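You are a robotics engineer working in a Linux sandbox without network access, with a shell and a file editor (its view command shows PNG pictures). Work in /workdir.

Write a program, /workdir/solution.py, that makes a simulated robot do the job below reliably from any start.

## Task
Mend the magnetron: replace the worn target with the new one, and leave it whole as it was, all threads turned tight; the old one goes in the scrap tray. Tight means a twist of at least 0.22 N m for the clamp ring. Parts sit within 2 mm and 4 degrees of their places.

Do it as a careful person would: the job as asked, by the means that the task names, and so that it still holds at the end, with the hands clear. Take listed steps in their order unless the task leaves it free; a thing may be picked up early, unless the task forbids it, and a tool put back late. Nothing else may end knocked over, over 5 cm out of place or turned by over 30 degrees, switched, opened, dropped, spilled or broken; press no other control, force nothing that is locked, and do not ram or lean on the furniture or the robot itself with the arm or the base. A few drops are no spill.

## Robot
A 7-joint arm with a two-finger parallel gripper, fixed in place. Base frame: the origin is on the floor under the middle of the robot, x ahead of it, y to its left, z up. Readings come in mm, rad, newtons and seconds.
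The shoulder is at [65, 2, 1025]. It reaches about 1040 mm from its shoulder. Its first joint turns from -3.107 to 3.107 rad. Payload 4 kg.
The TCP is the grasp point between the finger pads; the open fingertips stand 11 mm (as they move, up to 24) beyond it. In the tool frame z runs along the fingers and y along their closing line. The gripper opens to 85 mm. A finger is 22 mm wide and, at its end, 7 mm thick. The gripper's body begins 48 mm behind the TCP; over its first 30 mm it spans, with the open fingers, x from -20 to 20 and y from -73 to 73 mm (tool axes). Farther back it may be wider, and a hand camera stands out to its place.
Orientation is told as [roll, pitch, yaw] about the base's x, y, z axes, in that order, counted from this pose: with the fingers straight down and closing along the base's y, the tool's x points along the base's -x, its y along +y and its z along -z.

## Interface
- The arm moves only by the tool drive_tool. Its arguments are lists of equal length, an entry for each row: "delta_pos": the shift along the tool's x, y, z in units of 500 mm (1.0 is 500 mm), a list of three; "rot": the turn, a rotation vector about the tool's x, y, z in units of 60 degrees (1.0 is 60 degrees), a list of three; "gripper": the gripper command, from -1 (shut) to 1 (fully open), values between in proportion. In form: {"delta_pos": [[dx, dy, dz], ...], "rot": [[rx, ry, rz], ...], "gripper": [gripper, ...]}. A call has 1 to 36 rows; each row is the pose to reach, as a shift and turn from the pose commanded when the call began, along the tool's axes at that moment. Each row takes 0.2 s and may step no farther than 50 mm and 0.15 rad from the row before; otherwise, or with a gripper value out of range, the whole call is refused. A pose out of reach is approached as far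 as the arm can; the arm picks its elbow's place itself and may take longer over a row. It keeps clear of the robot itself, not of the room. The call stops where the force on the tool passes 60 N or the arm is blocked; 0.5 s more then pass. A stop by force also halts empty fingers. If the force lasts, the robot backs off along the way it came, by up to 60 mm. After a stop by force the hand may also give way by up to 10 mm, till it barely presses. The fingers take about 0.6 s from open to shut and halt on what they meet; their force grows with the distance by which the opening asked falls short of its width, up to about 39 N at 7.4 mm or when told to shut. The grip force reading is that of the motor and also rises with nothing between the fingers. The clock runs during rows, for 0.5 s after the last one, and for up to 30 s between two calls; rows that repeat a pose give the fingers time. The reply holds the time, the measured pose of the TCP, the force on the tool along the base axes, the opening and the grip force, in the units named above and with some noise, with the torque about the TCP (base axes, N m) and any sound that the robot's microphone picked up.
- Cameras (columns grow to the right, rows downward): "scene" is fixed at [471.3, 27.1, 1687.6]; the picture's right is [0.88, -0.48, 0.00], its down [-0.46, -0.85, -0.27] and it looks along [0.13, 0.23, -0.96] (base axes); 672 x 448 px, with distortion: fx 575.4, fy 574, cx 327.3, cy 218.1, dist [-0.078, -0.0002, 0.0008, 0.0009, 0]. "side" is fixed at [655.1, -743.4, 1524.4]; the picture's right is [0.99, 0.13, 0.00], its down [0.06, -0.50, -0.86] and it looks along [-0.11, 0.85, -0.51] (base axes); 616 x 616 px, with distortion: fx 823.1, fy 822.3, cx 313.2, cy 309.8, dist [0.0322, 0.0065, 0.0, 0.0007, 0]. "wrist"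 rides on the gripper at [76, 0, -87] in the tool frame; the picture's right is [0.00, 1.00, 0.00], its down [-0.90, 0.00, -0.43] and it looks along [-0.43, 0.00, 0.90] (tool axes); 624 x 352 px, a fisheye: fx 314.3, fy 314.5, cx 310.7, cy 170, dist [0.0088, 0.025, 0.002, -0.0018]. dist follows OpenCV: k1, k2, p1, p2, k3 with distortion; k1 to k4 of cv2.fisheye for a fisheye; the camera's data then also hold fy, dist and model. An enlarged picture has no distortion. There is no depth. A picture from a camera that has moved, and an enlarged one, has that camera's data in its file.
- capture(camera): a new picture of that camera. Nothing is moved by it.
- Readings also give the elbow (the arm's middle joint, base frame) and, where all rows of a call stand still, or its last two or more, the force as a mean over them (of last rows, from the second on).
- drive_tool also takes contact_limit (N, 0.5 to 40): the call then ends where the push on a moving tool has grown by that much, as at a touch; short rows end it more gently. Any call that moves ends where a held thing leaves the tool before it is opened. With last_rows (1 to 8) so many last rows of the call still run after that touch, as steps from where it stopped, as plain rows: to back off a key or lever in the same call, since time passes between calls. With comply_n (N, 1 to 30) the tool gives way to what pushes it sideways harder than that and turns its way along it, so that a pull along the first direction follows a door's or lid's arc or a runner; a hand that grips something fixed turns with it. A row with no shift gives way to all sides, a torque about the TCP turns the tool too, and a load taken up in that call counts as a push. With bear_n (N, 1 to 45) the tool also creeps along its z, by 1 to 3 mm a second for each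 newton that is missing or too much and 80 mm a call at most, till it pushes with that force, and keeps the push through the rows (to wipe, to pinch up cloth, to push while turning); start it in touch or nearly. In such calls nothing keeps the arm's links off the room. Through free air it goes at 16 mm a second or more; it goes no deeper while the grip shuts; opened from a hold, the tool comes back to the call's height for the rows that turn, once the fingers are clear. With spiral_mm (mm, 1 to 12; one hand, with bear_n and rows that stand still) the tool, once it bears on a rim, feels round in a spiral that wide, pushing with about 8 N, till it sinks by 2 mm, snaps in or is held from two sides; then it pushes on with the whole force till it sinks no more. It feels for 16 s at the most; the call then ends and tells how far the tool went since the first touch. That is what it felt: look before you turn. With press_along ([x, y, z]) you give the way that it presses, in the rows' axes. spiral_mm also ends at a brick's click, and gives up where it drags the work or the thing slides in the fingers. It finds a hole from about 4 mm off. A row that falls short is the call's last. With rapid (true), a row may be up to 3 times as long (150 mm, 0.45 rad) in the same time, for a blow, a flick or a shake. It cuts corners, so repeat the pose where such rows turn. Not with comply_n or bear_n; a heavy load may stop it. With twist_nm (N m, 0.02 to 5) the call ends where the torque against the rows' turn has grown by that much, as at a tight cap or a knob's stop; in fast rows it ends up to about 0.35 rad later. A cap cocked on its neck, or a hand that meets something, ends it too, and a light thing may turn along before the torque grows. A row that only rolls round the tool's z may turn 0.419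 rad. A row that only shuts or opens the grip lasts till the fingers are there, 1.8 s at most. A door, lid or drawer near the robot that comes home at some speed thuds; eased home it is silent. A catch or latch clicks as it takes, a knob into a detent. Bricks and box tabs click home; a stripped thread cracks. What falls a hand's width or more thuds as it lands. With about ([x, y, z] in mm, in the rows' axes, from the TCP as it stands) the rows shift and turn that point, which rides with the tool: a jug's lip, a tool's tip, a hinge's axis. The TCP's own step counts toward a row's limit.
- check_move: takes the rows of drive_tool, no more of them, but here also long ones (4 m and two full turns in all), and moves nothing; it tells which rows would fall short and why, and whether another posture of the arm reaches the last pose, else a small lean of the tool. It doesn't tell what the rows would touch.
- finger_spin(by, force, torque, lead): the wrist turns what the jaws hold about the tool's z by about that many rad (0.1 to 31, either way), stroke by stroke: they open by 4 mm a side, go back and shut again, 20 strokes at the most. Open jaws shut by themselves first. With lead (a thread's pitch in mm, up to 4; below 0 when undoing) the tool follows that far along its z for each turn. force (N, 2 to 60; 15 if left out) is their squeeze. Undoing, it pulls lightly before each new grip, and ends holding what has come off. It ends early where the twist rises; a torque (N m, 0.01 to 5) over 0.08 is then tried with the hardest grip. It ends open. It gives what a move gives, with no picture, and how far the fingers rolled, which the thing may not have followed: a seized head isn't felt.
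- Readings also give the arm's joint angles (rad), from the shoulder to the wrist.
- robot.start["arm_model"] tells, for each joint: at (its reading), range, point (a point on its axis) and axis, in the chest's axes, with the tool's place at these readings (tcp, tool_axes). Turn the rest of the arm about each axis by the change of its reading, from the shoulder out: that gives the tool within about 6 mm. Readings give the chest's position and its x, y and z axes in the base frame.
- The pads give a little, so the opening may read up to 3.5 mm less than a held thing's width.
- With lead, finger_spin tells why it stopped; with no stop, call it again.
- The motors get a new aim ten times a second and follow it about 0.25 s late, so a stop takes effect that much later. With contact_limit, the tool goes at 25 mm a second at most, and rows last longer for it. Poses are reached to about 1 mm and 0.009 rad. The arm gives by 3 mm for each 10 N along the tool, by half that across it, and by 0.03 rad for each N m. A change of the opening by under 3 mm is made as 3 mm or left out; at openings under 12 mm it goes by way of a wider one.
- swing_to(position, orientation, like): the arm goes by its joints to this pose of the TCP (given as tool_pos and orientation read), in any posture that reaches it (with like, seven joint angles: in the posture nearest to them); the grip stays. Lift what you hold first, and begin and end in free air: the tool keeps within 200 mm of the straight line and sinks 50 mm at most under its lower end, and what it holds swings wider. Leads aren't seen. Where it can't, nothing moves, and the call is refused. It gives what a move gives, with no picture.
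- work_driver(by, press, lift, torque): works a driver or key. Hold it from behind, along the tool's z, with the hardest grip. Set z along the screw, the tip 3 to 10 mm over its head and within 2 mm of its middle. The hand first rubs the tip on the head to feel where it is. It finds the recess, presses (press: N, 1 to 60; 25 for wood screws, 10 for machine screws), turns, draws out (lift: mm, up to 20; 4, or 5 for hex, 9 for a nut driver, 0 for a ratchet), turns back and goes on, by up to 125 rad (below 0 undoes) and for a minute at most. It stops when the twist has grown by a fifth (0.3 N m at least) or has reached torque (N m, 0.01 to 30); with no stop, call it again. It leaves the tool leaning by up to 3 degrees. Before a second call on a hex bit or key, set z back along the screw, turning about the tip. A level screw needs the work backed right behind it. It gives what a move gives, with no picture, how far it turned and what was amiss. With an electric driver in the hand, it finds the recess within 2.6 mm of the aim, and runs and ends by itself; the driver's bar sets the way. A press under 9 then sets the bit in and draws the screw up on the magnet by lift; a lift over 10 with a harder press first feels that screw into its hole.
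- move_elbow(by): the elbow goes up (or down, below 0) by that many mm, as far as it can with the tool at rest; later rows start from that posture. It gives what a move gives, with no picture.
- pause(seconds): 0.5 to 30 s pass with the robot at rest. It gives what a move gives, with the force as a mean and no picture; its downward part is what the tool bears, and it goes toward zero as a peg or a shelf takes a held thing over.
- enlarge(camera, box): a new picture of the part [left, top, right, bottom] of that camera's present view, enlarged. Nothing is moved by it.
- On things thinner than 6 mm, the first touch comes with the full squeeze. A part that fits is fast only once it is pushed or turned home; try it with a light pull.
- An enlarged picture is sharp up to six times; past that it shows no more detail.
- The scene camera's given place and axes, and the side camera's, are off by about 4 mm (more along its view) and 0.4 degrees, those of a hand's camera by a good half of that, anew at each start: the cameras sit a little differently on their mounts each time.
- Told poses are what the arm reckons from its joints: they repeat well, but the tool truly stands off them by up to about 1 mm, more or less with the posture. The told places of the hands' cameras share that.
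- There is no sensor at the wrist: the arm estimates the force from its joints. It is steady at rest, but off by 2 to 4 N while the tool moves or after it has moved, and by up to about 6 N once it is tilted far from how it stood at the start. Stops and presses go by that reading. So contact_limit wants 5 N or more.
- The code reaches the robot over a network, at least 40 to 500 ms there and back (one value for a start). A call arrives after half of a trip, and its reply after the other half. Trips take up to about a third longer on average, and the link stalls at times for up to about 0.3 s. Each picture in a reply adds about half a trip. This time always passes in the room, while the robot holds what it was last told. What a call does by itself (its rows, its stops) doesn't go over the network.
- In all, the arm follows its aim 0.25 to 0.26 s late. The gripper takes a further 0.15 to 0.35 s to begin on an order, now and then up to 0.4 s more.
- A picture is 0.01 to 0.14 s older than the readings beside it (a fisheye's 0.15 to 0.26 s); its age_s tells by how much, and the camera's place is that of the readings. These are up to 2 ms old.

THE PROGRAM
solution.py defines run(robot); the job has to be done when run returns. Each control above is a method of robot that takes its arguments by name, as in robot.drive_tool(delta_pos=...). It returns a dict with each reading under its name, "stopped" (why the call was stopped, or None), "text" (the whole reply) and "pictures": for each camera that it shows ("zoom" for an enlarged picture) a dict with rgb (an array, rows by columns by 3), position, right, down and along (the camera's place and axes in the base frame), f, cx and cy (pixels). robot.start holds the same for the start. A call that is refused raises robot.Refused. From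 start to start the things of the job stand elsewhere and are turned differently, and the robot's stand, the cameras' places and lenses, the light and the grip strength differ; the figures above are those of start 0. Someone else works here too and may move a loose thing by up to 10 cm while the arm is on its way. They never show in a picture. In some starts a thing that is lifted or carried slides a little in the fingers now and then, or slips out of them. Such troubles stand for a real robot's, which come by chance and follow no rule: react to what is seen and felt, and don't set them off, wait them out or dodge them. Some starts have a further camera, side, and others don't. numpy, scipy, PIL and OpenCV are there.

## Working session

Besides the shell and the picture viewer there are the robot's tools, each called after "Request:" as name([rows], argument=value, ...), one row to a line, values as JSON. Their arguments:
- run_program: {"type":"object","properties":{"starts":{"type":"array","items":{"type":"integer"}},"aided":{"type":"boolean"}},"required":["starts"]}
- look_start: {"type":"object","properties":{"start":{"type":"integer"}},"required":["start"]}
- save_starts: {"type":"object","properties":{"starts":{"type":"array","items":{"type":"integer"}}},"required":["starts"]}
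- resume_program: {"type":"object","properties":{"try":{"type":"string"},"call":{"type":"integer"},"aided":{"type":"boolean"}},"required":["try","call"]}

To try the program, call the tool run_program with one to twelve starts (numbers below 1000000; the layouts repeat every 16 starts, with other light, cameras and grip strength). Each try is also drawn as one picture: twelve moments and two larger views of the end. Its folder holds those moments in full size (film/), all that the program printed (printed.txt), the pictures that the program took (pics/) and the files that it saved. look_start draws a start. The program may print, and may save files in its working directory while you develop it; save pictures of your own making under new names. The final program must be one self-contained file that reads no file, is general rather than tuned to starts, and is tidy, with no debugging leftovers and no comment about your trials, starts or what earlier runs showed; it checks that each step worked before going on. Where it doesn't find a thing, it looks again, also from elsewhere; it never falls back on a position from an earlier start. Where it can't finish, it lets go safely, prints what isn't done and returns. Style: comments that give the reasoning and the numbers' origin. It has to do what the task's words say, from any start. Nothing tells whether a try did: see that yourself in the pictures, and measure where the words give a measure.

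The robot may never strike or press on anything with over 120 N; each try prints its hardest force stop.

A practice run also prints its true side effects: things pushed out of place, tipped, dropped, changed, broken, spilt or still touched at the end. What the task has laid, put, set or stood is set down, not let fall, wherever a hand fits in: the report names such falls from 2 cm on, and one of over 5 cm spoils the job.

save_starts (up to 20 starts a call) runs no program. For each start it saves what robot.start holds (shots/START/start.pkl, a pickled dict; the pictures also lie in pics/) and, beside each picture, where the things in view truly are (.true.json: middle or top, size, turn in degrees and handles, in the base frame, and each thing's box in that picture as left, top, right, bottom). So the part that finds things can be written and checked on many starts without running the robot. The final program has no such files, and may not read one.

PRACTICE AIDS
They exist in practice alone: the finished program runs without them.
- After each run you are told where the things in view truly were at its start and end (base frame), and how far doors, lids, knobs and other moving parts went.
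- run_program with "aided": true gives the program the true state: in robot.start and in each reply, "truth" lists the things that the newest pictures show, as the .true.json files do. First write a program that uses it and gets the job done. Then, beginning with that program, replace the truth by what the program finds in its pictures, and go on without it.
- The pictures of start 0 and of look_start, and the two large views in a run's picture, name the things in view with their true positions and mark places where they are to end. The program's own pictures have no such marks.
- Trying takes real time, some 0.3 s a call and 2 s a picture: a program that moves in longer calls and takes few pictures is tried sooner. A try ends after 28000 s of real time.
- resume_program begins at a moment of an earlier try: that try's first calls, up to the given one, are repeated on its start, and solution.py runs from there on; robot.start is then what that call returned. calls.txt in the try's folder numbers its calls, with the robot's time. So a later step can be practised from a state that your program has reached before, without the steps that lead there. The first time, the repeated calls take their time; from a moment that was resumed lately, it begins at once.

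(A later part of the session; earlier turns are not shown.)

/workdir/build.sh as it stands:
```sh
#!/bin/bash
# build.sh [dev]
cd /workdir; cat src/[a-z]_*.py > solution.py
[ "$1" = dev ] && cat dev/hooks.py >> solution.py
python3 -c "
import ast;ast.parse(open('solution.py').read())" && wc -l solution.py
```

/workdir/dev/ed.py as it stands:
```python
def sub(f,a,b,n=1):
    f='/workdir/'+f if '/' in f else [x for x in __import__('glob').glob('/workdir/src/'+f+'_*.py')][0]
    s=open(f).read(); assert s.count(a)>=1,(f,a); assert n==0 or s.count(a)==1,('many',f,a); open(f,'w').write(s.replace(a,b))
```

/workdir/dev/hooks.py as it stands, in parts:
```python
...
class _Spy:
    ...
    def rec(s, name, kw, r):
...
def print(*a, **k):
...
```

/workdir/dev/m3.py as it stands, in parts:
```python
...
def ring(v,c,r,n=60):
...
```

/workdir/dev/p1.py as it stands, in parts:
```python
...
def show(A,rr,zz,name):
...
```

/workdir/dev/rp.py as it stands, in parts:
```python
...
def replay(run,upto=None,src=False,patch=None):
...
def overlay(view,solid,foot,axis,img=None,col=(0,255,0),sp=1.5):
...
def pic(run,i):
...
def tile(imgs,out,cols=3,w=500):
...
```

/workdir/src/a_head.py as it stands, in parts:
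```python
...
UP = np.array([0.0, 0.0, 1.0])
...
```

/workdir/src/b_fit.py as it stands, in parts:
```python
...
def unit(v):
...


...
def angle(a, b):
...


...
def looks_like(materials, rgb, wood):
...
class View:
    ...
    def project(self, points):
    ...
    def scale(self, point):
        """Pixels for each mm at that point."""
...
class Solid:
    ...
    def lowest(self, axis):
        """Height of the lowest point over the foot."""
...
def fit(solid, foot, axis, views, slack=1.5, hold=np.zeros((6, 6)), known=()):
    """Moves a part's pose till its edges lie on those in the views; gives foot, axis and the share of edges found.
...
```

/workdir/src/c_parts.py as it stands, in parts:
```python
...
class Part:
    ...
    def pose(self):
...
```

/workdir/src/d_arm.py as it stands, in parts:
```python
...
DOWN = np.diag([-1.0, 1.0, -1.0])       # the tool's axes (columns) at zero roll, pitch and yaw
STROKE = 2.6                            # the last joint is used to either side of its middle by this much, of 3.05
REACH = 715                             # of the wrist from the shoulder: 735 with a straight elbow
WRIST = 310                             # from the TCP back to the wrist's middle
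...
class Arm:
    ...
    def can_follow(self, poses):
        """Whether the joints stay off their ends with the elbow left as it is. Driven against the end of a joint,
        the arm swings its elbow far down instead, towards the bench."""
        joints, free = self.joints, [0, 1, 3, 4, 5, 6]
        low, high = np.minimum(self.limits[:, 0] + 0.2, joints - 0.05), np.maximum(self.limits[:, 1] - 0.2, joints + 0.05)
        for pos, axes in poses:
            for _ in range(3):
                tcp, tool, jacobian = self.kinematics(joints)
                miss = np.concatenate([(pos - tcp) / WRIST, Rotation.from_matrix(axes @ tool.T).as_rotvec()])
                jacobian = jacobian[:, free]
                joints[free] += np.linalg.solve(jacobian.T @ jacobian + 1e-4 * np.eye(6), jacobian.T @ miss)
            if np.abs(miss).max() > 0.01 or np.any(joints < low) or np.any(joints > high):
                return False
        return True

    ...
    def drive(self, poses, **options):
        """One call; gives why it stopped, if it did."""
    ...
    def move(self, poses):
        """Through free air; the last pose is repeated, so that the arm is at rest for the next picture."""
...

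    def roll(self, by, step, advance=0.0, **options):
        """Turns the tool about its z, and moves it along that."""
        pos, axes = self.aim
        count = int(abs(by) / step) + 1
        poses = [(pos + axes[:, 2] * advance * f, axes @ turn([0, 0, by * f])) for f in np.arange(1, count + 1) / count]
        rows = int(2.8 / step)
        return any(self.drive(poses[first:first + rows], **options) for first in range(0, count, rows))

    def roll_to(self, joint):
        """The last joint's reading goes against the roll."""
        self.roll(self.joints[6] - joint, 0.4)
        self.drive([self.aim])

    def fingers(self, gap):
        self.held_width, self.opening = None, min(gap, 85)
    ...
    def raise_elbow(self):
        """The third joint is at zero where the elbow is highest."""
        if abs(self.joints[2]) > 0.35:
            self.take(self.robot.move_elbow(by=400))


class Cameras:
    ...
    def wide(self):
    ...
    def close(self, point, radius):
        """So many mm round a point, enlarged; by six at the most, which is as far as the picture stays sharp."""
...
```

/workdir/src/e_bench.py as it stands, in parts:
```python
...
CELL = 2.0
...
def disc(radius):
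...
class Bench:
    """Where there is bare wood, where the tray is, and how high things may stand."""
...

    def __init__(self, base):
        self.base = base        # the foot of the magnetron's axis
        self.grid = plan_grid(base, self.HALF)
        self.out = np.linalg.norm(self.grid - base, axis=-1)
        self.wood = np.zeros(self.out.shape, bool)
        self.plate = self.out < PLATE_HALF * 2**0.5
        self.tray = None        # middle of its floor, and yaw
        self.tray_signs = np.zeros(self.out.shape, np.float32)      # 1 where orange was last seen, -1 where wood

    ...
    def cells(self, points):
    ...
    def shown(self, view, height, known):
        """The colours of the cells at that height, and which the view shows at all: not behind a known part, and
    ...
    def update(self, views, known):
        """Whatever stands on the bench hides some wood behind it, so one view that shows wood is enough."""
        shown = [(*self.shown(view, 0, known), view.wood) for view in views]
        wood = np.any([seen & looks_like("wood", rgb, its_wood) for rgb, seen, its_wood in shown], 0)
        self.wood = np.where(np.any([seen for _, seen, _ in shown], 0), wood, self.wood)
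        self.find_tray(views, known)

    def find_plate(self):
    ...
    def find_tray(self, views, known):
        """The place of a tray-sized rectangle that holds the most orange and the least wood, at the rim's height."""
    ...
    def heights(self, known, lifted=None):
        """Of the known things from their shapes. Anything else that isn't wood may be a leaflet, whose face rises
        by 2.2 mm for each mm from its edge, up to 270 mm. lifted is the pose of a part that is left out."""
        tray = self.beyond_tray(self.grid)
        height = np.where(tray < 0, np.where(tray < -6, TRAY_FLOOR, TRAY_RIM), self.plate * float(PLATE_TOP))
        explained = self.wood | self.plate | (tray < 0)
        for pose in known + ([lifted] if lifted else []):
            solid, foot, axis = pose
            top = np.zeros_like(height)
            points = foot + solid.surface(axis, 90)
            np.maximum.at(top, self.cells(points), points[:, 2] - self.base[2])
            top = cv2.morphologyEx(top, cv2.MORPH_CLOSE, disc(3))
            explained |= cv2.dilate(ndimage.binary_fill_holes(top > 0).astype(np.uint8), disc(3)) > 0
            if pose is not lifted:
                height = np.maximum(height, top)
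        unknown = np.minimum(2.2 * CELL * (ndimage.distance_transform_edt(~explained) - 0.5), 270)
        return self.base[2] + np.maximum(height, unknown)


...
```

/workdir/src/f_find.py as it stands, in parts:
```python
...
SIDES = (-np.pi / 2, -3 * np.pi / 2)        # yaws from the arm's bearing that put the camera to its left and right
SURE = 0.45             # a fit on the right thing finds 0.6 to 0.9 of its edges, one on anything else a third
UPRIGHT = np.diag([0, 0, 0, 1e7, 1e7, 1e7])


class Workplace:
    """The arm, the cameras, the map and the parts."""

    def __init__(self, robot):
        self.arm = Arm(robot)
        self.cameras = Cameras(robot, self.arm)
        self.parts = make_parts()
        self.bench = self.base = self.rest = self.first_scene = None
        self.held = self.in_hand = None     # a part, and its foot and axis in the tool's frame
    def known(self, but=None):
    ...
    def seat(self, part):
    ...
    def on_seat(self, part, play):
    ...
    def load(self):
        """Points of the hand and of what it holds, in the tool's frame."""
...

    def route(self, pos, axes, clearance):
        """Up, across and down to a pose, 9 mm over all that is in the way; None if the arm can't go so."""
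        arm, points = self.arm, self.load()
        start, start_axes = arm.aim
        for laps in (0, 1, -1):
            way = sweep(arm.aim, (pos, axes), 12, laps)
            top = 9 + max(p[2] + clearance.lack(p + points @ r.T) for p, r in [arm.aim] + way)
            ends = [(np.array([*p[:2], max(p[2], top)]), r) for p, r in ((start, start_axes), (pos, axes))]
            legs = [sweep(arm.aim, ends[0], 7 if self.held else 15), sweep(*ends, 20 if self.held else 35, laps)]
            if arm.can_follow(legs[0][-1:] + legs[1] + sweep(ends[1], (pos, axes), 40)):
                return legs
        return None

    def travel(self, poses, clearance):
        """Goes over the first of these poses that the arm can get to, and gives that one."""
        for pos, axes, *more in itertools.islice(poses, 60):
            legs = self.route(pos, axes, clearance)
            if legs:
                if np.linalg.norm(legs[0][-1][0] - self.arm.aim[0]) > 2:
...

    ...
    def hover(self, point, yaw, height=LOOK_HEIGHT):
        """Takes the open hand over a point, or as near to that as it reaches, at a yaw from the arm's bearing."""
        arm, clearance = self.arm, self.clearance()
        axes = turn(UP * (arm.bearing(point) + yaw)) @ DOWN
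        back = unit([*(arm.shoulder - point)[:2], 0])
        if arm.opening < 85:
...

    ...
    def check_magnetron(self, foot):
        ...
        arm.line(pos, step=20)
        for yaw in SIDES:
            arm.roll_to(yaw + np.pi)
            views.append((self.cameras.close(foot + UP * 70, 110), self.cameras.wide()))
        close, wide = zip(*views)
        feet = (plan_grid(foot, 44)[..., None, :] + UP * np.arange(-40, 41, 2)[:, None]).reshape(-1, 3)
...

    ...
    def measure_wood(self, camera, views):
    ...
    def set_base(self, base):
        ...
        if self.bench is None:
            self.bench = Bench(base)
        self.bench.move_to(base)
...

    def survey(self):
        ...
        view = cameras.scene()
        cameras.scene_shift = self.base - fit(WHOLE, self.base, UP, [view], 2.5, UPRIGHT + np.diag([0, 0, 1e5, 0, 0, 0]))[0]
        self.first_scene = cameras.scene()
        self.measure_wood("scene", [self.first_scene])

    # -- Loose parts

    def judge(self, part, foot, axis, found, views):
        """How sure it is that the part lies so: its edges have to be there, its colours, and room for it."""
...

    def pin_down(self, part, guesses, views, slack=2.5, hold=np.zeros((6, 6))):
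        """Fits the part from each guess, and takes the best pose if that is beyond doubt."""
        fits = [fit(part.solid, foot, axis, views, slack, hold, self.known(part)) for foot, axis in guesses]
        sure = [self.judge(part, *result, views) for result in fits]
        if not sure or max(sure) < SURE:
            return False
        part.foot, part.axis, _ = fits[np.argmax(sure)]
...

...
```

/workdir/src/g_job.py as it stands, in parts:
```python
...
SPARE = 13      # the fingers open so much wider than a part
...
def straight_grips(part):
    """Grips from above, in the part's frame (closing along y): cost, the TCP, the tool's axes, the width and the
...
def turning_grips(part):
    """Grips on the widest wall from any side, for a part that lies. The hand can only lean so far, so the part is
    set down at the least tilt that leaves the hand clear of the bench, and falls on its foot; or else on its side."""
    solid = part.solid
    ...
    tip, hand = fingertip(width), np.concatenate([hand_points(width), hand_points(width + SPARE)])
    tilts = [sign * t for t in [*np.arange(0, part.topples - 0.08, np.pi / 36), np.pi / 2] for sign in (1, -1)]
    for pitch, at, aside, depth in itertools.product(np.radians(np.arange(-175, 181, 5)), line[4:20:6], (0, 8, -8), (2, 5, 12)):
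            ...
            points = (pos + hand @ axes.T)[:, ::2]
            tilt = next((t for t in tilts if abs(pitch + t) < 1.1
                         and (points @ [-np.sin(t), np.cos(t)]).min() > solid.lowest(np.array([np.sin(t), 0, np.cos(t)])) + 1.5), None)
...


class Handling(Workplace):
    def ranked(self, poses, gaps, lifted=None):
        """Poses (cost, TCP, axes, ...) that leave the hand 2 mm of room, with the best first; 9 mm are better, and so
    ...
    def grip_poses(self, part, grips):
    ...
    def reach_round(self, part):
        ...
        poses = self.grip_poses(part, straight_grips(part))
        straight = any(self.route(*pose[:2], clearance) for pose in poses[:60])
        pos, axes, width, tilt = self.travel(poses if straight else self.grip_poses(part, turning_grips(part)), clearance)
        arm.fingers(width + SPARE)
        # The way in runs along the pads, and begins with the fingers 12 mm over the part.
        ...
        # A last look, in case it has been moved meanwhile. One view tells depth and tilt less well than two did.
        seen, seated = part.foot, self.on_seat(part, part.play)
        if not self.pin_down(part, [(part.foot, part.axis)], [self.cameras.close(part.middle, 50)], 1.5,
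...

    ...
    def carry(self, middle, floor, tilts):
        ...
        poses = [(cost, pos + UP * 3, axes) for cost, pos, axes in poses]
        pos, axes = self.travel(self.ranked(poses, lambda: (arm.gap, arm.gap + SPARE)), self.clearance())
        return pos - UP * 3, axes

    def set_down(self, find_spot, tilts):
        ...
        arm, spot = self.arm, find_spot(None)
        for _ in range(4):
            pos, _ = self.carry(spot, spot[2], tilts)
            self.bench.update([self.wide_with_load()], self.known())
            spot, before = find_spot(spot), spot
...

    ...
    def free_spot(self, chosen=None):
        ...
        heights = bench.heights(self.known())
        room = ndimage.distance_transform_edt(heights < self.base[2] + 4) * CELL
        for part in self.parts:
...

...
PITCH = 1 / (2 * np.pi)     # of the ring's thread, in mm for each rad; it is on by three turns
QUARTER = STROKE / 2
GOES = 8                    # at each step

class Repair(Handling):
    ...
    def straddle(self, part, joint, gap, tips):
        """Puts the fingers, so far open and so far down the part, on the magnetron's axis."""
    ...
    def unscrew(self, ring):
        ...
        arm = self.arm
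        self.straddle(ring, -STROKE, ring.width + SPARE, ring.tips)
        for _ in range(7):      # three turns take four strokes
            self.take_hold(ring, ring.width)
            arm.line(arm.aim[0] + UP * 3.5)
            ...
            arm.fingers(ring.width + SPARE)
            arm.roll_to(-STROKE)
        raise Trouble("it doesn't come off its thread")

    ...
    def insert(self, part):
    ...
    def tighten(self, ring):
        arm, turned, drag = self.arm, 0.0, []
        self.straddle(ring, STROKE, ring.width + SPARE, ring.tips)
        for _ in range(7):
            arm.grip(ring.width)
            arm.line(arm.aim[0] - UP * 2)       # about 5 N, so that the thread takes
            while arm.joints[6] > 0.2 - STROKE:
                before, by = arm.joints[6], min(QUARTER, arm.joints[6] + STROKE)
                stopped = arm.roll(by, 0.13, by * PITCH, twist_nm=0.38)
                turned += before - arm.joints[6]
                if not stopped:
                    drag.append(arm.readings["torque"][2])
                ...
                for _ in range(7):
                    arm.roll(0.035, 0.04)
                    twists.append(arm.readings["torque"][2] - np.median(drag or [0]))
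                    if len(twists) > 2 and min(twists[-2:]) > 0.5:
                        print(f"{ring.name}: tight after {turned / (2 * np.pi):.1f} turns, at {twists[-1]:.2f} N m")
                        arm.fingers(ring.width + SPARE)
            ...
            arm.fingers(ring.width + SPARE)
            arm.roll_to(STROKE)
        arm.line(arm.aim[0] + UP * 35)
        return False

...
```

```bash
cd /workdir && n=$(grep -n "done: put the worn" runs/018_start0/log.txt | cut -d: -f1); sed -n "$n,$((n+42))p" runs/018_start0/log.txt | cut -c1-260
```

```text
>>> done: put the worn target in the scrap tray
244 t356 examine>hover>travel 7 [574.7, 332.3, 894.2] [-0.0, 0.0, 2.14] F [0.7, -0.3, -0.3] Tz -0.01 g 85.2 j3 0.3 j7 -1.4 e1302
245 enlarge wrist locate>examine>close
246 capture wrist locate>examine>wide
247 t361 examine>hover>travel 20 [575.2, 332.1, 893.7] [0.0, -0.0, -1.41] F [1.5, -0.7, -1.9] Tz 0.1 g 85.2 j3 -0.3 j7 1.0 e1295
248 t363 examine>hover>travel 4 [574.8, 332.0, 893.9] [0.0, -0.0, -1.0] F [1.5, 0.0, 0.4] Tz 0.04 g 85.2 j3 -0.4 j7 1.4 e1293
249 t364 examine>hover>raise_elbow move_elbow [574.8, 332.2, 894.1] [0.0, -0.0, -1.0] F [-0.6, -0.3, 0.8] Tz -0.07 g 85.2 j3 -0.3 j7 1.4 e1299 out of reach, approached as far as the arm can: row 1
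250 enlarge wrist locate>examine>close
251 capture wrist locate>examine>wide
     fit new target found 0.59 sure 0.59 [575.43 331.54 740.83] [-0.01 -0.05  1.  ]
  ## PIN new target True 0.1s [575.43 331.54 740.83] err [-0.63 -0.83  0.82] tilt 3.1 true 0
252 t368 pick>reach_round>travel 10 [575.4, 329.7, 829.5] [-0.03, 0.04, -2.26] F [1.5, -0.9, 0.3] Tz 0.08 g 85.2 j3 -0.0 j7 0.3 e1289
253 t369 pick>reach_round>fingers 1 [575.4, 329.8, 829.5] [-0.03, 0.04, -2.26] F [1.5, -1.0, 0.3] Tz 0.07 g 51.2 j3 -0.0 j7 0.3 e1289
254 t370 pick>reach_round>line 2 [575.4, 329.7, 829.5] [-0.03, 0.04, -2.26] F [1.5, -0.9, 0.4] Tz 0.07 g 51.2 j3 -0.0 j7 0.3 e1289
255 t372 reach_round>lower>feel 8 10 [575.2, 329.4, 789.4] [-0.03, 0.04, -2.26] F [0.2, -0.6, -0.6] Tz 0.11 g 51.2 j3 -0.0 j7 0.3 e1271
256 t373 reach_round>settle>line 2 [575.4, 329.5, 789.7] [-0.03, 0.04, -2.26] F [0.1, -0.7, -0.5] Tz 0.1 g 51.2 j3 -0.0 j7 0.3 e1271
257 t374 reach_round>settle>line 2 [575.3, 329.6, 789.9] [-0.02, 0.05, -2.26] F [0.7, 0.3, -0.1] Tz -0.03 g 51.2 j3 -0.0 j7 0.3 e1274
258 enlarge wrist pick>reach_round>close
     fit new target found 0.52 sure 0.52 [576.   332.34 740.83] [-0.01 -0.05  1.  ]
  ## PIN new target True 0.0s [576.   332.34 740.83] err [-0.06 -0.02  0.82] tilt 3.0 true 0
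259 t376 reach_round>lower>feel 4 10 [575.0, 330.8, 772.1] [-0.03, 0.05, -2.26] F [1.5, -0.6, 0.2] Tz 0.1 g 51.2 j3 -0.0 j7 0.3 e1265
260 t377 reach_round>settle>line 2 [575.0, 330.7, 771.5] [-0.03, 0.05, -2.26] F [1.9, -0.7, 0.4] Tz 0.07 g 51.2 j3 -0.0 j7 0.3 e1265
261 t378 reach_round>settle>line 2 [575.4, 330.6, 771.6] [-0.02, 0.04, -2.26] F [1.4, -0.7, 0.5] Tz 0.01 g 51.2 j3 -0.0 j7 0.3 e1263
262 t380 take_hold>grip>fingers 1 [576.0, 330.2, 771.3] [-0.02, 0.04, -2.26] F [1.9, -0.1, 0.5] Tz 0.09 g 38.0 j3 -0.0 j7 0.3 e1263
263 t382 pick>pull_out>line 6 [575.8, 330.5, 784.9] [-0.02, 0.04, -2.26] F [1.1, 0.4, -0.1] Tz -0.16 g 38.0 j3 -0.0 j7 0.3 e1269
264 t385 insert>carry>travel 12 [576.0, 331.2, 855.8] [-0.02, 0.04, -2.26] F [1.3, 0.4, -1.1] Tz -0.17 g 38.0 j3 -0.0 j7 0.3 e1299
265 t386 insert>carry>travel 6 [544.0, 292.7, 855.7] [-0.02, 0.02, -2.31] F [1.9, -1.1, 0.4] Tz 0.0 g 22.0 j3 0.0 j7 0.3 e1327 stopped in row 4: the held thing left the tool; the commanded pose is now the measured one
>>> new target: it slipped out of the fingers
266 t387 recover>fingers 1 [544.2, 292.4, 855.9] [-0.02, 0.01, -2.31] F [1.8, -0.3, 0.7] Tz -0.03 g 51.5 j3 0.0 j7 0.3 e1327
267 t390 recover pause [544.2, 292.4, 855.8] [-0.02, 0.01, -2.31] F [1.6, -0.3, 0.6] Tz -0.02 g 51.5 j3 0.0 j7 0.3 e1327
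268 t392 recover>line 6 [544.2, 292.7, 894.9] [-0.02, 0.01, -2.31] F [0.5, 0.2, -0.4] Tz -0.1 g 51.5 j3 -0.0 j7 0.3 e1340
269 t393 examine>hover>fingers 1 [544.2, 292.7, 894.8] [-0.02, 0.01, -2.31] F [0.5, 0.2, -0.6] Tz -0.1 g 85.2 j3 -0.0 j7 0.3 e1340
270 t396 examine>hover>travel 11 [544.8, 293.9, 895.2] [0.0, 0.0, -1.02] F [2.7, -1.7, -0.1] Tz -0.02 g 85.2 j3 -0.3 j7 1.4 e1331
271 enlarge wrist locate>examine>close
272 capture wrist locate>examine>wide
273 t401 examine>hover>travel 20 [544.3, 294.2, 894.7] [-0.0, -0.0, 2.52] F [0.5, 0.2, -1.0] Tz 0.08 g 85.2 j3 0.4 j7 -1.0 e1333
274 t402 examine>hover>travel 4 [544.4, 293.7, 894.7] [0.0, 0.0, 2.11] F [-0.3, -0.8, 0.9] Tz 0.07 g 85.2 j3 0.5 j7 -1.3 e1328
275 t404 examine>hover>raise_elbow move_elbow [544.5, 293.6, 895.0] [0.0, 0.0, 2.12] F [-1.7, -2.2, 0.0] Tz 0.08 g 85.2 j3 0.3 j7 -1.4 e1334 out of reach, approached as far as the arm can: row 1
276 enlarge wrist locate>examine>close
277 capture wrist locate>examine>wide
     fit new target found 0.00 sure 0.00 [542.67 286.19 743.98] [-0.08  0.18  0.98]
  ## PIN new target False 0.0s
     fit new target found 0.00 sure 0.00 [519.13 264.22 762.75] [-0.12  0.21  0.97]
```

```bash
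cd /workdir && cat > tmp/d1.py <<'E'
import sys; sys.path.insert(0,'dev')
from rp import *
ims=[]
def patch(g):
    old=g['Workplace'].pin_down
    def pin(s,part,guesses,views,*a,**k):
        o=old(s,part,guesses,views,*a,**k)
        if o and part.name=='new target':
            for v in views:
                im=overlay(v,part.solid,part.foot,part.axis,sp=3); u=v.project(part.middle).astype(int); h=int(30*v.scale(part.middle))
                ims.append(im[max(0,u[1]-h):u[1]+h,max(0,u[0]-h):u[0]+h])
        return o
    g['Workplace'].pin_down=pin
g=replay('runs/018_start0',src=True,patch=patch,upto=325)
print(len(ims)); tile(ims[2:7]+[pic('runs/018_start0',[i for i,r in enumerate(pickle.load(open('runs/018_start0/rec.pkl','rb'))) if r[0]=='capture'][-1])],'tmp/o.png',3,420)
E
python3 tmp/d1.py
```

```text
end
9
```

View /workdir/tmp/o.png

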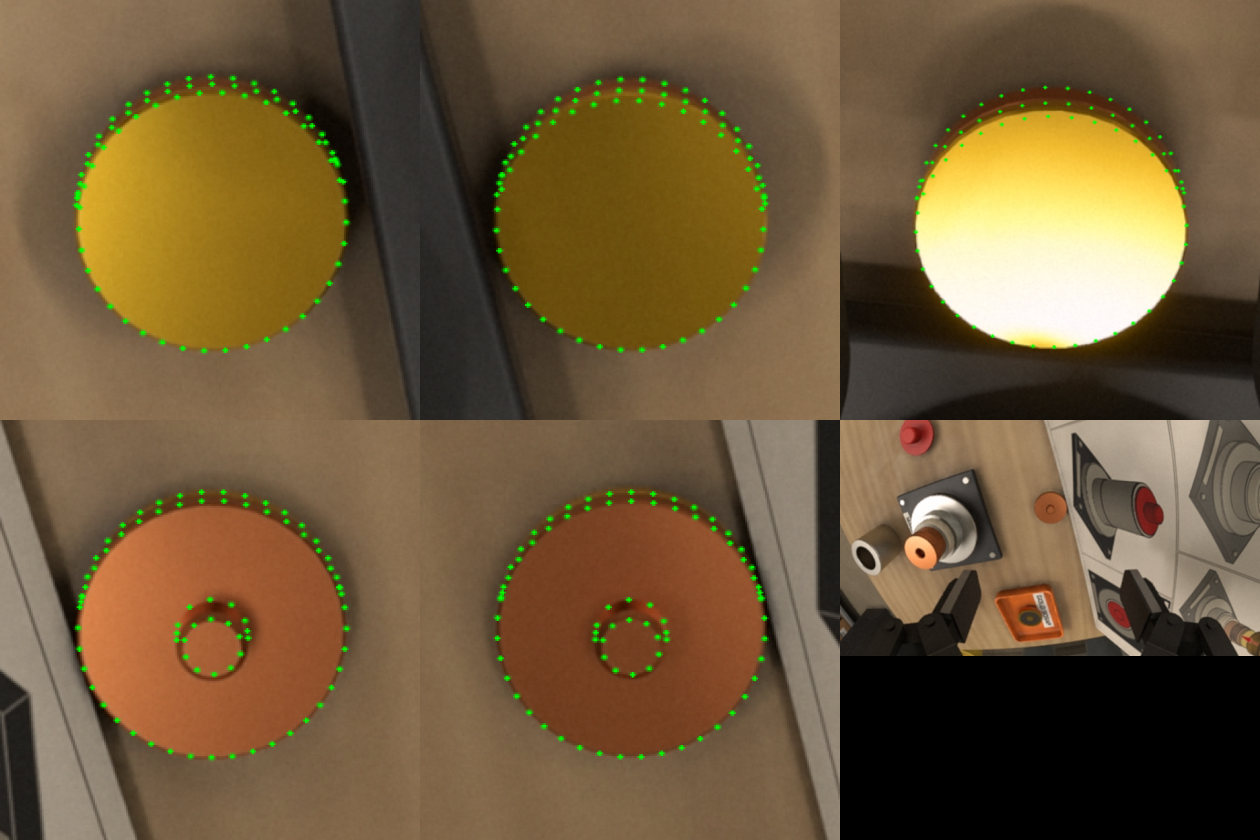

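```bash
cd /workdir && cat > tmp/d2.py <<'E'
import sys,time; sys.path.insert(0,'dev')
from rp import *
g=replay('runs/018_start0',src=True,upto=330); W=g['W']; globals().update({k:v for k,v in g.items() if k not in('print',)})
new=W.parts[4]; print(new.foot,new.axis)
H=W.bench.heights(W.known())-W.base[2]
im=cv2.applyColorMap(np.clip(np.sqrt(np.maximum(H,0)/270)*255,0,255).astype(np.uint8),cv2.COLORMAP_VIRIDIS)[::-1,::-1]
cv2.imwrite('tmp/o.png',cv2.resize(im,None,fx=1.5,fy=1.5,interpolation=cv2.INTER_NEAREST))
for p in W.parts:
    t=time.time(); G=list(turning_grips(p)); print(p.name,len(G),f'{time.time()-t:.1f}s')
    d={}
    for c,pos,axes,w,tilt in G:
        pitch=round(np.degrees(np.arctan2(-axes[0,2],-axes[2,2]))); d[pitch]=min(d.get(pitch,999),abs(round(np.degrees(tilt))))
    print({k:v for k,v in d.items() if k%15==0})
G=list(turning_grips(new)); t=time.time(); P=W.grip_poses(new,G); print(len(P),time.time()-t)
E
python3 tmp/d2.py
```

```text
end
[623.23 360.07 753.37] [ 0.03 -0.06 -1.  ]
dust cover 1596 0.3s
{-135: 90, -120: 65, -105: 50, -90: 40, -75: 25, -60: 10, -45: 0, -30: 0, -15: 0, 0: 0, 15: 0, 30: 0, 45: 0, 60: 0, 75: 15, 90: 30, 105: 45, 120: 60, 135: 75, 150: 90}
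shield 1377 0.1s
{-135: 90, -120: 90, -105: 90, -90: 30, -75: 15, -60: 0, -45: 0, -30: 0, -15: 0, 0: 0, 15: 0, 30: 0, 45: 0, 60: 0, 75: 15, 90: 30, 105: 90, 120: 90, 135: 90, 150: 90}
clamp ring 1013 0.1s
{-135: 90, -120: 90, -105: 50, -90: 35, -75: 25, -60: 10, -45: 0, -30: 0, -15: 0, 0: 0, 15: 0, 30: 0, 45: 0, 60: 0, 75: 15, 90: 30, 105: 45, 120: 90, 135: 90, 150: 90}
worn target 1241 0.2s
{-135: 90, -120: 65, -105: 55, -90: 40, -75: 25, -60: 10, -45: 0, -30: 0, -15: 0, 0: 0, 15: 0, 30: 0, 45: 0, 60: 0, 75: 15, 90: 30, 105: 45, 120: 60, 135: 90, 150: 90}
new target 1241 0.2s
{-135: 90, -120: 65, -105: 55, -90: 40, -75: 25, -60: 10, -45: 0, -30: 0, -15: 0, 0: 0, 15: 0, 30: 0, 45: 0, 60: 0, 75: 15, 90: 30, 105: 45, 120: 60, 135: 90, 150: 90}
0 0.5289437770843506
```

View /workdir/tmp/o.png

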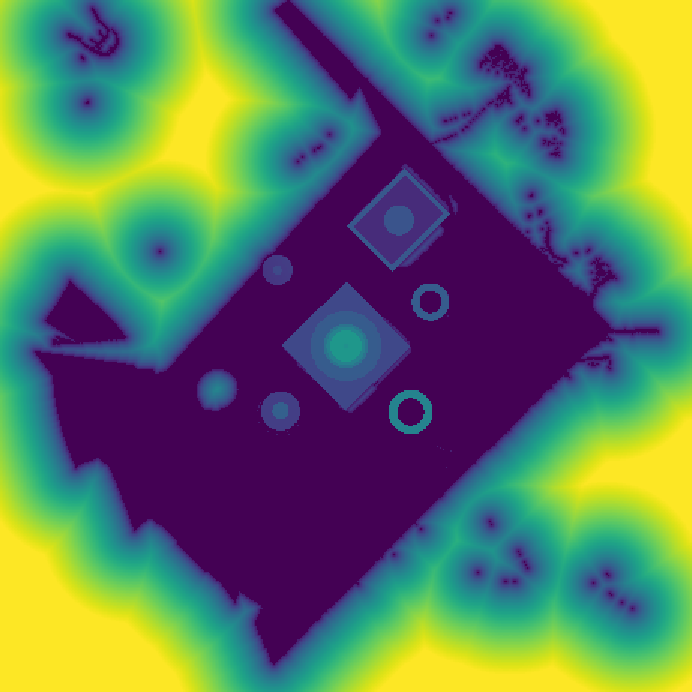

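```bash
cd /workdir && a=$(grep -n "done: take the shield" runs/018_start0/log.txt | cut -d: -f1); n=$(grep -n "done: put the worn" runs/018_start0/log.txt | cut -d: -f1); sed -n "$a,$n p" runs/018_start0/log.txt | grep -v "capture\|enlarge\|  fit " | sed -E 's/ Tz [-0-9.]+//; s/\[-?0\.0, -?0\.0, /[/; s/; the commanded.*//' | awk 'NR>8' | cut -c1-170 | awk 'NR<22 || NR>48'
```

```text
143 t198 straddle>hover>raise_elbow move_elbow [522.9, 268.1, 894.9] [1.07] F [1.0, -1.5, 1.7] g 84.8 j3 0.4 j7 -2.4 e1350 out of reach, approached as far as the arm can:
144 t199 unscrew>straddle>fingers 1 [522.5, 268.3, 894.8] [1.07] F [1.8, -1.7, 1.6] g 60.8 j3 0.4 j7 -2.4 e1350
145 t202 straddle>lower>feel 13 10 [522.1, 268.1, 830.2] [1.07] F [1.3, 0.3, 0.2] g 60.8 j3 0.4 j7 -2.3 e1326
146 t203 straddle>settle>line 2 [521.9, 268.5, 828.4] [1.07] F [1.7, 0.0, -0.6] g 60.8 j3 0.4 j7 -2.3 e1326
147 t205 take_hold>grip>fingers 1 [522.5, 268.1, 828.6] [1.07] F [5.6, -1.5, -1.2] g 48.5 j3 0.4 j7 -2.3 e1326
148 t206 park>unscrew>line 2 [522.4, 268.1, 828.7] [1.07] F [6.6, -0.7, -6.0] g 48.5 j3 0.4 j7 -2.3 e1326
149 t208 park>unscrew>roll 7 1.3 [523.7, 268.4, 829.0] [2.36] F [5.0, -4.1, -2.7] g 48.5 j3 0.1 j7 -1.3 e1332
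150 t210 park>unscrew>roll 7 1.3 [523.8, 269.4, 829.5] [-2.62] F [4.8, -0.7, -2.0] g 48.5 j3 -0.3 j7 -0.2 e1326
151 t212 park>unscrew>roll 7 1.3 [522.9, 269.4, 829.9] [-1.32] F [5.2, -2.0, -3.0] g 48.5 j3 -0.6 j7 0.9 e1306
152 t214 park>unscrew>roll 7 1.3 [522.1, 268.9, 829.8] [-0.02] F [4.6, -1.5, -4.5] g 48.5 j3 -0.9 j7 2.0 e1270
153 t215 park>unscrew>line 2 [522.1, 268.9, 829.8] [-0.02] F [3.3, -0.8, 1.3] g 48.5 j3 -0.9 j7 2.0 e1270
154 t216 park>unscrew>fingers 1 [521.9, 269.1, 828.7] [-0.02] F [1.7, -1.2, -1.2] g 61.5 j3 -0.9 j7 2.0 e1270
155 t218 unscrew>roll_to>roll 6 [522.0, 268.8, 830.2] [-2.32] F [1.2, -1.1, -0.6] g 61.5 j3 0.8 j7 0.8 e1298
156 t221 unscrew>roll_to>roll 6 [522.0, 268.7, 828.9] [1.66] F [1.2, -1.5, -0.2] g 61.5 j3 1.3 j7 -1.2 e1211
157 t222 park>unscrew>roll_to 1 [522.3, 268.6, 829.1] [1.66] F [0.8, -1.6, -0.1] g 61.5 j3 1.3 j7 -1.2 e1211
158 t224 take_hold>grip>fingers 1 [523.2, 268.9, 829.6] [1.66] F [2.1, -0.1, -0.1] g 48.0 j3 1.3 j7 -1.2 e1211
159 t225 park>unscrew>line 2 [523.2, 268.8, 829.6] [1.66] F [4.2, 0.8, -2.3] g 48.0 j3 1.3 j7 -1.2 e1211
160 t227 park>unscrew>roll 7 1.3 [523.3, 269.0, 829.9] [2.96] F [4.5, 0.7, -3.7] g 48.0 j3 1.1 j7 -0.0 e1253
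161 t229 park>unscrew>roll 7 1.3 [523.2, 269.1, 830.1] [-2.02] F [5.7, 2.5, -0.9] g 47.5 j3 0.8 j7 1.1 e1293
162 t231 park>unscrew>roll 7 1.3 [523.0, 268.8, 830.3] [-0.72] F [4.5, 1.5, 0.7] g 47.5 j3 0.5 j7 2.2 e1320
163 t233 park>unscrew>roll 7 1.3 [522.9, 268.6, 830.6] [0.58] F [6.7, -0.6, -1.1] g 47.5 j3 -0.2 j7 3.1 e1330
192 t281 park>set_down>line 6 [580.8, 156.6, 794.2] [-1.05] F [0.7, -2.3, 0.0] g 48.5 j3 1.2 j7 2.5 e1202
193 t283 park>set_down>feel 10 7 [581.0, 157.0, 764.6] [-1.05] F [0.2, -0.3, -2.2] g 48.5 j3 1.2 j7 2.6 e1185 stopped in row 10: the force on the tool changed by as much 
194 t285 park>set_down>feel 5 7 [581.1, 156.9, 764.5] [-1.05] F [0.2, -0.6, -1.6] g 48.5 j3 1.2 j7 2.6 e1185 stopped in row 4: the force on the tool changed by as much as
195 t286 set_down>let_go>fingers 1 [581.1, 156.9, 764.5] [-1.04] F [0.9, -1.2, -0.9] g 61.5 j3 1.2 j7 2.6 e1186
196 t288 set_down>let_go>line 6 [580.7, 156.4, 801.8] [-1.04] F [0.9, -0.9, 0.3] g 61.5 j3 1.2 j7 2.5 e1207
197 t289 examine>hover>fingers 1 [580.8, 156.3, 801.7] [-1.04] F [1.2, -1.0, 0.4] g 85.2 j3 1.2 j7 2.5 e1207
198 t290 examine>hover>travel 4 [580.4, 155.4, 895.4] [-1.27] F [0.6, -0.8, 0.3] g 85.2 j3 1.3 j7 2.3 e1247
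199 t293 examine>hover>raise_elbow move_elbow [580.6, 155.0, 894.8] [-1.27] F [-0.3, -0.8, 0.1] g 85.2 j3 0.2 j7 1.7 e1350 out of reach, approached as far as the arm can:
202 t298 examine>hover>travel 20 [581.0, 156.0, 894.8] [2.27] F [1.8, -0.8, 1.4] g 85.2 j3 0.9 j7 -0.7 e1316
203 t300 examine>hover>travel 4 [580.4, 156.9, 894.4] [1.86] F [1.9, -1.1, -1.2] g 85.2 j3 1.0 j7 -1.1 e1304
204 t302 examine>hover>raise_elbow move_elbow [580.8, 156.3, 894.6] [1.86] F [1.0, -1.0, -2.0] g 85.2 j3 0.2 j7 -1.4 e1349 out of reach, approached as far as the arm can:
  ## PIN clamp ring True 0.2s [581.07 155.54 739.37] err [-0.97 -0.41 -0.23] tilt 0.3 true 0
>>> done: unscrew the clamp ring
207 t305 examine>hover>travel 5 [521.8, 268.6, 895.3] [2.1] F [2.9, -1.4, 2.2] g 85.2 j3 0.2 j7 -1.5 e1355
210 t310 examine>hover>travel 20 [522.6, 268.5, 894.9] [-1.46] F [0.5, -1.6, -1.2] g 85.2 j3 -0.5 j7 0.9 e1340
211 t311 examine>hover>travel 4 [522.4, 268.4, 895.0] [-1.04] F [2.4, -1.4, 0.6] g 85.2 j3 -0.6 j7 1.2 e1333
212 t313 examine>hover>raise_elbow move_elbow [522.3, 268.5, 895.2] [-1.05] F [1.9, -0.4, 0.9] g 85.2 j3 -0.3 j7 1.4 e1349 out of reach, approached as far as the arm can:
  ## PIN worn target True 0.1s [522.17 267.93 808.95] err [-0.83 -1.06 -1.05] tilt 0.1 true 0
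215 t317 pick>reach_round>travel 3 [518.9, 274.9, 839.8] [-1.1] F [1.1, 0.0, -0.9] g 85.2 j3 -0.3 j7 1.3 e1329
216 t318 pick>reach_round>fingers 1 [519.0, 274.7, 839.7] [-1.1] F [0.7, 0.2, -0.8] g 51.2 j3 -0.3 j7 1.3 e1329
217 t320 pick>reach_round>line 4 [518.9, 274.9, 856.1] [-1.1] F [0.9, 0.0, -2.0] g 51.2 j3 -0.3 j7 1.3 e1336
218 t320 reach_round>lower>feel 1 10 [518.7, 274.8, 855.7] [-1.1] F [0.9, 0.2, -1.9] g 51.2 j3 -0.3 j7 1.3 e1335
219 t322 reach_round>settle>line 2 [518.7, 274.8, 855.7] [-1.1] F [0.8, 0.2, -2.1] g 51.2 j3 -0.3 j7 1.3 e1336
  ## PIN worn target True 0.0s [522.23 267.85 808.96] err [-0.77 -1.14 -1.04] tilt 0.2 true 0
221 t323 reach_round>lower>feel 4 10 [519.1, 274.8, 840.7] [-1.1] F [0.1, -1.9, -0.3] g 51.2 j3 -0.3 j7 1.3 e1329
222 t324 reach_round>settle>line 2 [518.8, 274.6, 839.6] [-1.1] F [0.2, -2.5, -0.2] g 51.2 j3 -0.3 j7 1.3 e1329
223 t325 reach_round>settle>line 2 [518.9, 274.6, 839.7] [-1.1] F [0.4, -2.4, -0.2] g 51.2 j3 -0.3 j7 1.3 e1329
224 t326 reach_round>settle>line 2 [518.4, 275.9, 839.6] [0.0, -0.01, -1.1] F [0.6, -2.5, -0.2] g 51.2 j3 -0.3 j7 1.3 e1330
225 t327 reach_round>settle>line 2 [518.6, 274.8, 839.9] [-1.11] F [1.0, -2.1, -0.6] g 51.2 j3 -0.3 j7 1.3 e1329
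226 t329 take_hold>grip>fingers 1 [519.1, 275.3, 840.4] [-1.11] F [4.2, -0.5, -1.3] g 37.5 j3 -0.3 j7 1.3 e1330
227 t331 pick>pull_out>line 6 [518.8, 275.0, 853.8] [-1.11] F [1.1, -0.6, -1.4] g 37.5 j3 -0.3 j7 1.3 e1335
228 t334 set_down>carry>travel 11 [693.4, 204.2, 855.1] [-2.1] F [0.9, -1.0, 0.2] g 37.5 j3 -0.1 j7 0.7 e1241
  ## HAND worn target 0.1s [-8.07 -0.69 30.52] [ 0.01 -0.   -1.  ] err [-1.3  -0.29 -0.43] tilt 0.3 true 0
231 t336 scrap>set_down>line 5 [693.7, 204.4, 805.3] [-2.1] F [0.6, 0.0, -0.4] g 37.5 j3 -0.1 j7 0.7 e1223
232 t339 scrap>set_down>feel 10 7 [694.2, 204.6, 774.5] [-2.1] F [0.5, -0.9, 1.0] g 37.5 j3 -0.1 j7 0.7 e1208 stopped in row 10: the force on the tool changed by as much 
233 t341 scrap>set_down>feel 4 7 [694.1, 204.8, 774.5] [-2.09] F [1.2, -1.0, 1.4] g 37.5 j3 -0.1 j7 0.7 e1209 stopped in row 4: the force on the tool changed by as much a
234 t342 set_down>let_go>fingers 1 [694.1, 204.9, 774.5] [-2.09] F [1.2, -1.0, 0.8] g 50.8 j3 -0.1 j7 0.7 e1209
235 t343 set_down>let_go>line 5 [694.1, 205.1, 803.5] [-2.09] F [3.1, -0.6, -0.8] g 50.8 j3 -0.1 j7 0.7 e1222
236 t345 examine>hover>fingers 1 [694.1, 205.1, 803.4] [-2.09] F [3.3, -0.6, -0.6] g 85.2 j3 -0.1 j7 0.7 e1222
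237 t347 examine>hover>travel 7 [688.8, 199.2, 894.4] [-1.27] F [1.9, 1.2, 0.4] g 85.2 j3 -0.2 j7 1.5 e1255
240 t352 examine>hover>travel 20 [688.7, 199.2, 894.5] [2.28] F [-0.3, 0.4, 0.5] g 85.2 j3 0.3 j7 -1.1 e1257
241 t353 examine>hover>travel 4 [688.6, 198.7, 894.9] [1.87] F [0.3, -1.1, -1.2] g 85.2 j3 0.3 j7 -1.5 e1255
  ## PIN worn target True 0.1s [689.7  197.57 744.22] err [-1.27 -1.35  0.22] tilt 0.7 true 0
>>> done: put the worn target in the scrap tray
```

```bash
cd /workdir
python3 - <<'E'
import sys; sys.path.insert(0,'dev')
from ed import sub
# --- arm
sub('d','''STROKE = 2.6                            # the last joint is used to either side of its middle by this much, of 3.05
''','')
sub('d','''    def roll(self, by, step, advance=0.0, **options):
        """Turns the tool about its z, and moves it along that."""
''','''    def roll(self, by, step=0.18, advance=0.0, **options):
        """Turns the tool about its z, and moves it along that. Rolled faster, the arm swings its elbow to keep up."""
''')
sub('d','''    def roll_to(self, joint):
        """The last joint's reading goes against the roll."""
        self.roll(self.joints[6] - joint, 0.4)
        self.drive([self.aim])

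''','')
sub('d',"abs(self.joints[2]) > 0.35","abs(self.joints[2]) > 0.6")
sub('f',"""        for yaw in SIDES:
            arm.roll_to(yaw + np.pi)
            views.append((self.cameras.close(foot + UP * 70, 110), self.cameras.wide()))
""","""        for roll in (0, np.pi):
            arm.roll(roll)
            arm.move([arm.aim])
            views.append((self.cameras.close(foot + UP * 70, 110), self.cameras.wide()))
""")
# --- bench
sub('e','''        explained = self.wood | self.plate | (tray < 0)
''','''        explained = self.wood | self.plate | (tray < 0)
''')
sub('e','''        unknown = np.minimum(2.2 * CELL * (ndimage.distance_transform_edt(~explained) - 0.5), 270)
        return self.base[2] + np.maximum(height, unknown)
''','''        # Specks of brown on a leaflet or on the floor aren't joined to the bench.
        patches = ndimage.label(cv2.morphologyEx(explained.astype(np.uint8), cv2.MORPH_OPEN, disc(4)))[0]
        explained = patches == patches[self.cells(self.base)]
        # Before the bench's front edge, which is its nearest, there is only air.
        rim = cv2.convexHull(self.grid[explained][:, :2].astype(np.float32))[:, 0] - self.robot_at
        side = np.roll(rim, -1, 0) - rim
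        nearest = rim + side * np.clip(-(rim * side).sum(1) / (side * side).sum(1), 0, 1)[:, None]
        front = min(nearest, key=np.linalg.norm)
        off = (self.grid[..., :2] - self.robot_at - front) @ unit(front) < 0
        unknown = np.minimum(2.2 * CELL * (ndimage.distance_transform_edt(~explained) - 0.5), 270)
        return self.base[2] + np.where(off, -100, np.maximum(height, unknown))
''')
sub('e','''    def __init__(self, base):
        self.base = base        # the foot of the magnetron's axis
''','''    def __init__(self, base, robot_at):
        self.base = base        # the foot of the magnetron's axis
        self.robot_at = robot_at
''')
sub('f',"Bench(base)","Bench(base, self.arm.shoulder[:2])")
sub('g',"heights < self.base[2] + 4)","abs(heights - self.base[2]) < 4)")
sub('f','''        self.measure_wood("scene", [self.first_scene])
''','''        self.measure_wood("scene", [self.first_scene])
        self.bench.fill_in(self.first_scene, self.known())
''')
sub('e','''        self.wood = np.zeros(self.out.shape, bool)
''','''        self.wood, self.seen = np.zeros((2, *self.out.shape), bool)
''')
sub('e','''        self.wood = np.where(np.any([seen for _, seen, _ in shown], 0), wood, self.wood)
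        self.find_tray(views, known)
''','''        seen = np.any([seen for _, seen, _ in shown], 0)
        self.wood, self.seen = np.where(seen, wood, self.wood), self.seen | seen
        self.find_tray(views, known)

    def fill_in(self, view, known):
        """A coarse view is still good for the places that no other has shown."""
        rgb, seen = self.shown(view, 0, known)
        self.wood |= seen & ~self.seen & looks_like("wood", rgb, view.wood)
''')
# --- ways
sub('f','''    def route(self, pos, axes, clearance):
        """Up, across and down to a pose, 9 mm over all that is in the way; None if the arm can't go so."""
''','''    def route(self, pos, axes, clearance, over):
        """Up and across to so far over a pose, 9 mm over all that is in the way; None if the arm can't go so, or
        not down from there."""
''')
sub('f',"for p, r in ((start, start_axes), (pos, axes))]","for p, r in (arm.aim, (pos + UP * over, axes))]")
sub('f',"        start, start_axes = arm.aim\n","")
sub('f',"def travel(self, poses, clearance):","def travel(self, poses, clearance, over=0):")
sub('f',"self.route(pos, axes, clearance)","self.route(pos, axes, clearance, over)")
sub('g',"any(self.route(*pose[:2], clearance) for pose in poses[:60])","any(self.route(*pose[:2], clearance, over) for pose in poses[:60])")
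sub('g',"""        pos, axes, width, tilt = self.travel(poses if straight else self.grip_poses(part, turning_grips(part)), clearance)
""","""        if not straight:
            poses = self.grip_poses(part, turning_grips(part))
        pos, axes, width, tilt = self.travel(poses, clearance, over)
""")
sub('g',"""        arm, clearance = self.arm, self.clearance()
        poses = self.grip_poses(part, straight_grips(part))
""","""        arm, seated = self.arm, self.on_seat(part, part.play)
        if seated:      # the magnetron's axis is known better than one look tells it
            part.foot, part.axis = np.array([*self.base[:2], max(part.foot[2], self.seat(part)[2])]), UP
        clearance, over = self.clearance(), part.solid.height - part.tips + 12
        poses = self.grip_poses(part, straight_grips(part))
""")
sub('g',"seen, seated = part.foot, self.on_seat(part, part.play)","seen = part.foot")
sub('g',"np.pi / 36), np.pi / 2] for sign","np.pi / 36), np.pi / 2, np.pi] for sign")
sub('g',"abs(pitch + t) < 1.1","np.cos(pitch + t) > np.cos(1.1)")
sub('g',"or else on its side.","or else on its side;\n    or, from a tight place, just as it lies.")
sub('g',"self.ranked(poses, lambda: (arm.gap, arm.gap + SPARE)), self.clearance())","self.ranked(poses, lambda: (arm.gap, arm.gap + SPARE)), self.clearance(), 8)")
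# --- lay flat
sub('f','''        fits = [fit(part.solid, foot, axis, views, slack, hold, self.known(part)) for foot, axis in guesses]
        sure = [self.judge(part, *result, views) for result in fits]
''','''        fits = [fit(part.solid, foot, axis, views, slack, hold, self.known(part)) for foot, axis in guesses]
        fits = [self.lay_flat(part, *result, views) for result in fits]
        sure = [self.judge(part, *result, views) for result in fits]
''')
sub('f','''    def pin_down(''','''    def lay_flat(self, part, foot, axis, found, views):
        """The close edges of a thin part leave its tilt unsure by a few degrees, so flat is taken if it fits too."""
        flat = UP * np.sign(axis[2])
        if found > SURE / 2 and angle(axis, flat) < 0.14:
            at, hold = foot + (axis - flat) * part.solid.height / 2, UPRIGHT
            if abs(at[2] + part.solid.lowest(flat) - self.base[2]) < 2:
                at[2], hold = self.base[2] - part.solid.lowest(flat), UPRIGHT + AT_HEIGHT
            result = fit(part.solid, at, flat, views, 0.9, hold, self.known(part))
            if result[2] > found - 0.1:
                return result
        return foot, axis, found

    def pin_down(''')
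sub('f',"UPRIGHT = np.diag([0, 0, 0, 1e7, 1e7, 1e7])\n","UPRIGHT, AT_HEIGHT = np.diag([0, 0, 0, 1e7, 1e7, 1e7]), np.diag([0, 0, 1e5, 0, 0, 0])      # ways to hold a fit\n")
sub('f',"UPRIGHT + np.diag([0, 0, 1e5, 0, 0, 0])","UPRIGHT + AT_HEIGHT")
# --- screwing
sub('g',"QUARTER = STROKE / 2\n","STROKE = 4.2                # of the hand's roll, about the middle of the last joint's 6.1 rad\n")
sub('g',"""        self.straddle(ring, -STROKE, ring.width + SPARE, ring.tips)
        for _ in range(7):      # three turns take four strokes
""","""        self.straddle(ring, -STROKE / 2, ring.width + SPARE, ring.tips)
        for _ in range(8):      # three turns take five strokes
""")
sub('g',"""            for _ in range(4):
                arm.roll(-QUARTER, 0.2, -QUARTER * PITCH, twist_nm=1.3)
""","""            for _ in range(3):
                arm.roll(-STROKE / 3, advance=-STROKE / 3 * PITCH)
""")
sub('g',"            arm.roll_to(-STROKE)\n","            arm.roll(STROKE)\n")
sub('g',"""        self.straddle(ring, STROKE, ring.width + SPARE, ring.tips)
        for _ in range(7):
""","""        self.straddle(ring, STROKE / 2, ring.width + SPARE, ring.tips)
        for _ in range(8):
""")
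sub('g',"""            while arm.joints[6] > 0.2 - STROKE:
                before, by = arm.joints[6], min(QUARTER, arm.joints[6] + STROKE)
                stopped = arm.roll(by, 0.13, by * PITCH, twist_nm=0.38)
                turned += before - arm.joints[6]
""","""            stroke = 0.0
            while stroke < STROKE - 0.1:
                before, by = arm.axes, min(STROKE / 3, STROKE - stroke)
                stopped = arm.roll(by, 0.13, by * PITCH, twist_nm=0.38)
                stroke += max(angle(before[:, 0], arm.axes[:, 0]), 0.05)
""")
sub('g',"""                    arm.roll(0.035, 0.04)
""","""                    arm.roll(0.035)
                    stroke += 0.035
""")
sub('g',"tight after {turned / (2 * np.pi):.1f}","tight after {(turned + stroke) / (2 * np.pi):.1f}")
sub('g',"            arm.roll_to(STROKE)\n","            arm.roll(-stroke)\n            turned += stroke\n")
E
./build.sh dev; cat > show.sh <<'E'
#!/bin/bash
# show.sh run from to  (regex or call numbers)
f=$(ls -d /workdir/runs/$1*)/log.txt
awk -v a="$2" -v b="$3" '{ if(!on && ((a ~ /^[0-9]+$/) ? ($1==a) : ($0 ~ a))) on=1; else if(on && ((b ~ /^[0-9]+$/) ? ($1==b) : ($0 ~ b))) {print; exit} if(on) print }' $f | grep -v "capture\|enlarge${4:+\|$4}" | sed -E 's/\[-?0\.0, -?0\.0, /[/; s/; the commanded.*//; s/the force on the tool changed by as much.*/TOUCH/; s/out of reach, approached as far as the arm can/OOR/; s/ j3 .* j7 / j/; s/ t[0-9]+ / /' | cut -c1-${W:-190}
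E
chmod +x show.sh
```

```text
1608 solution.py
```

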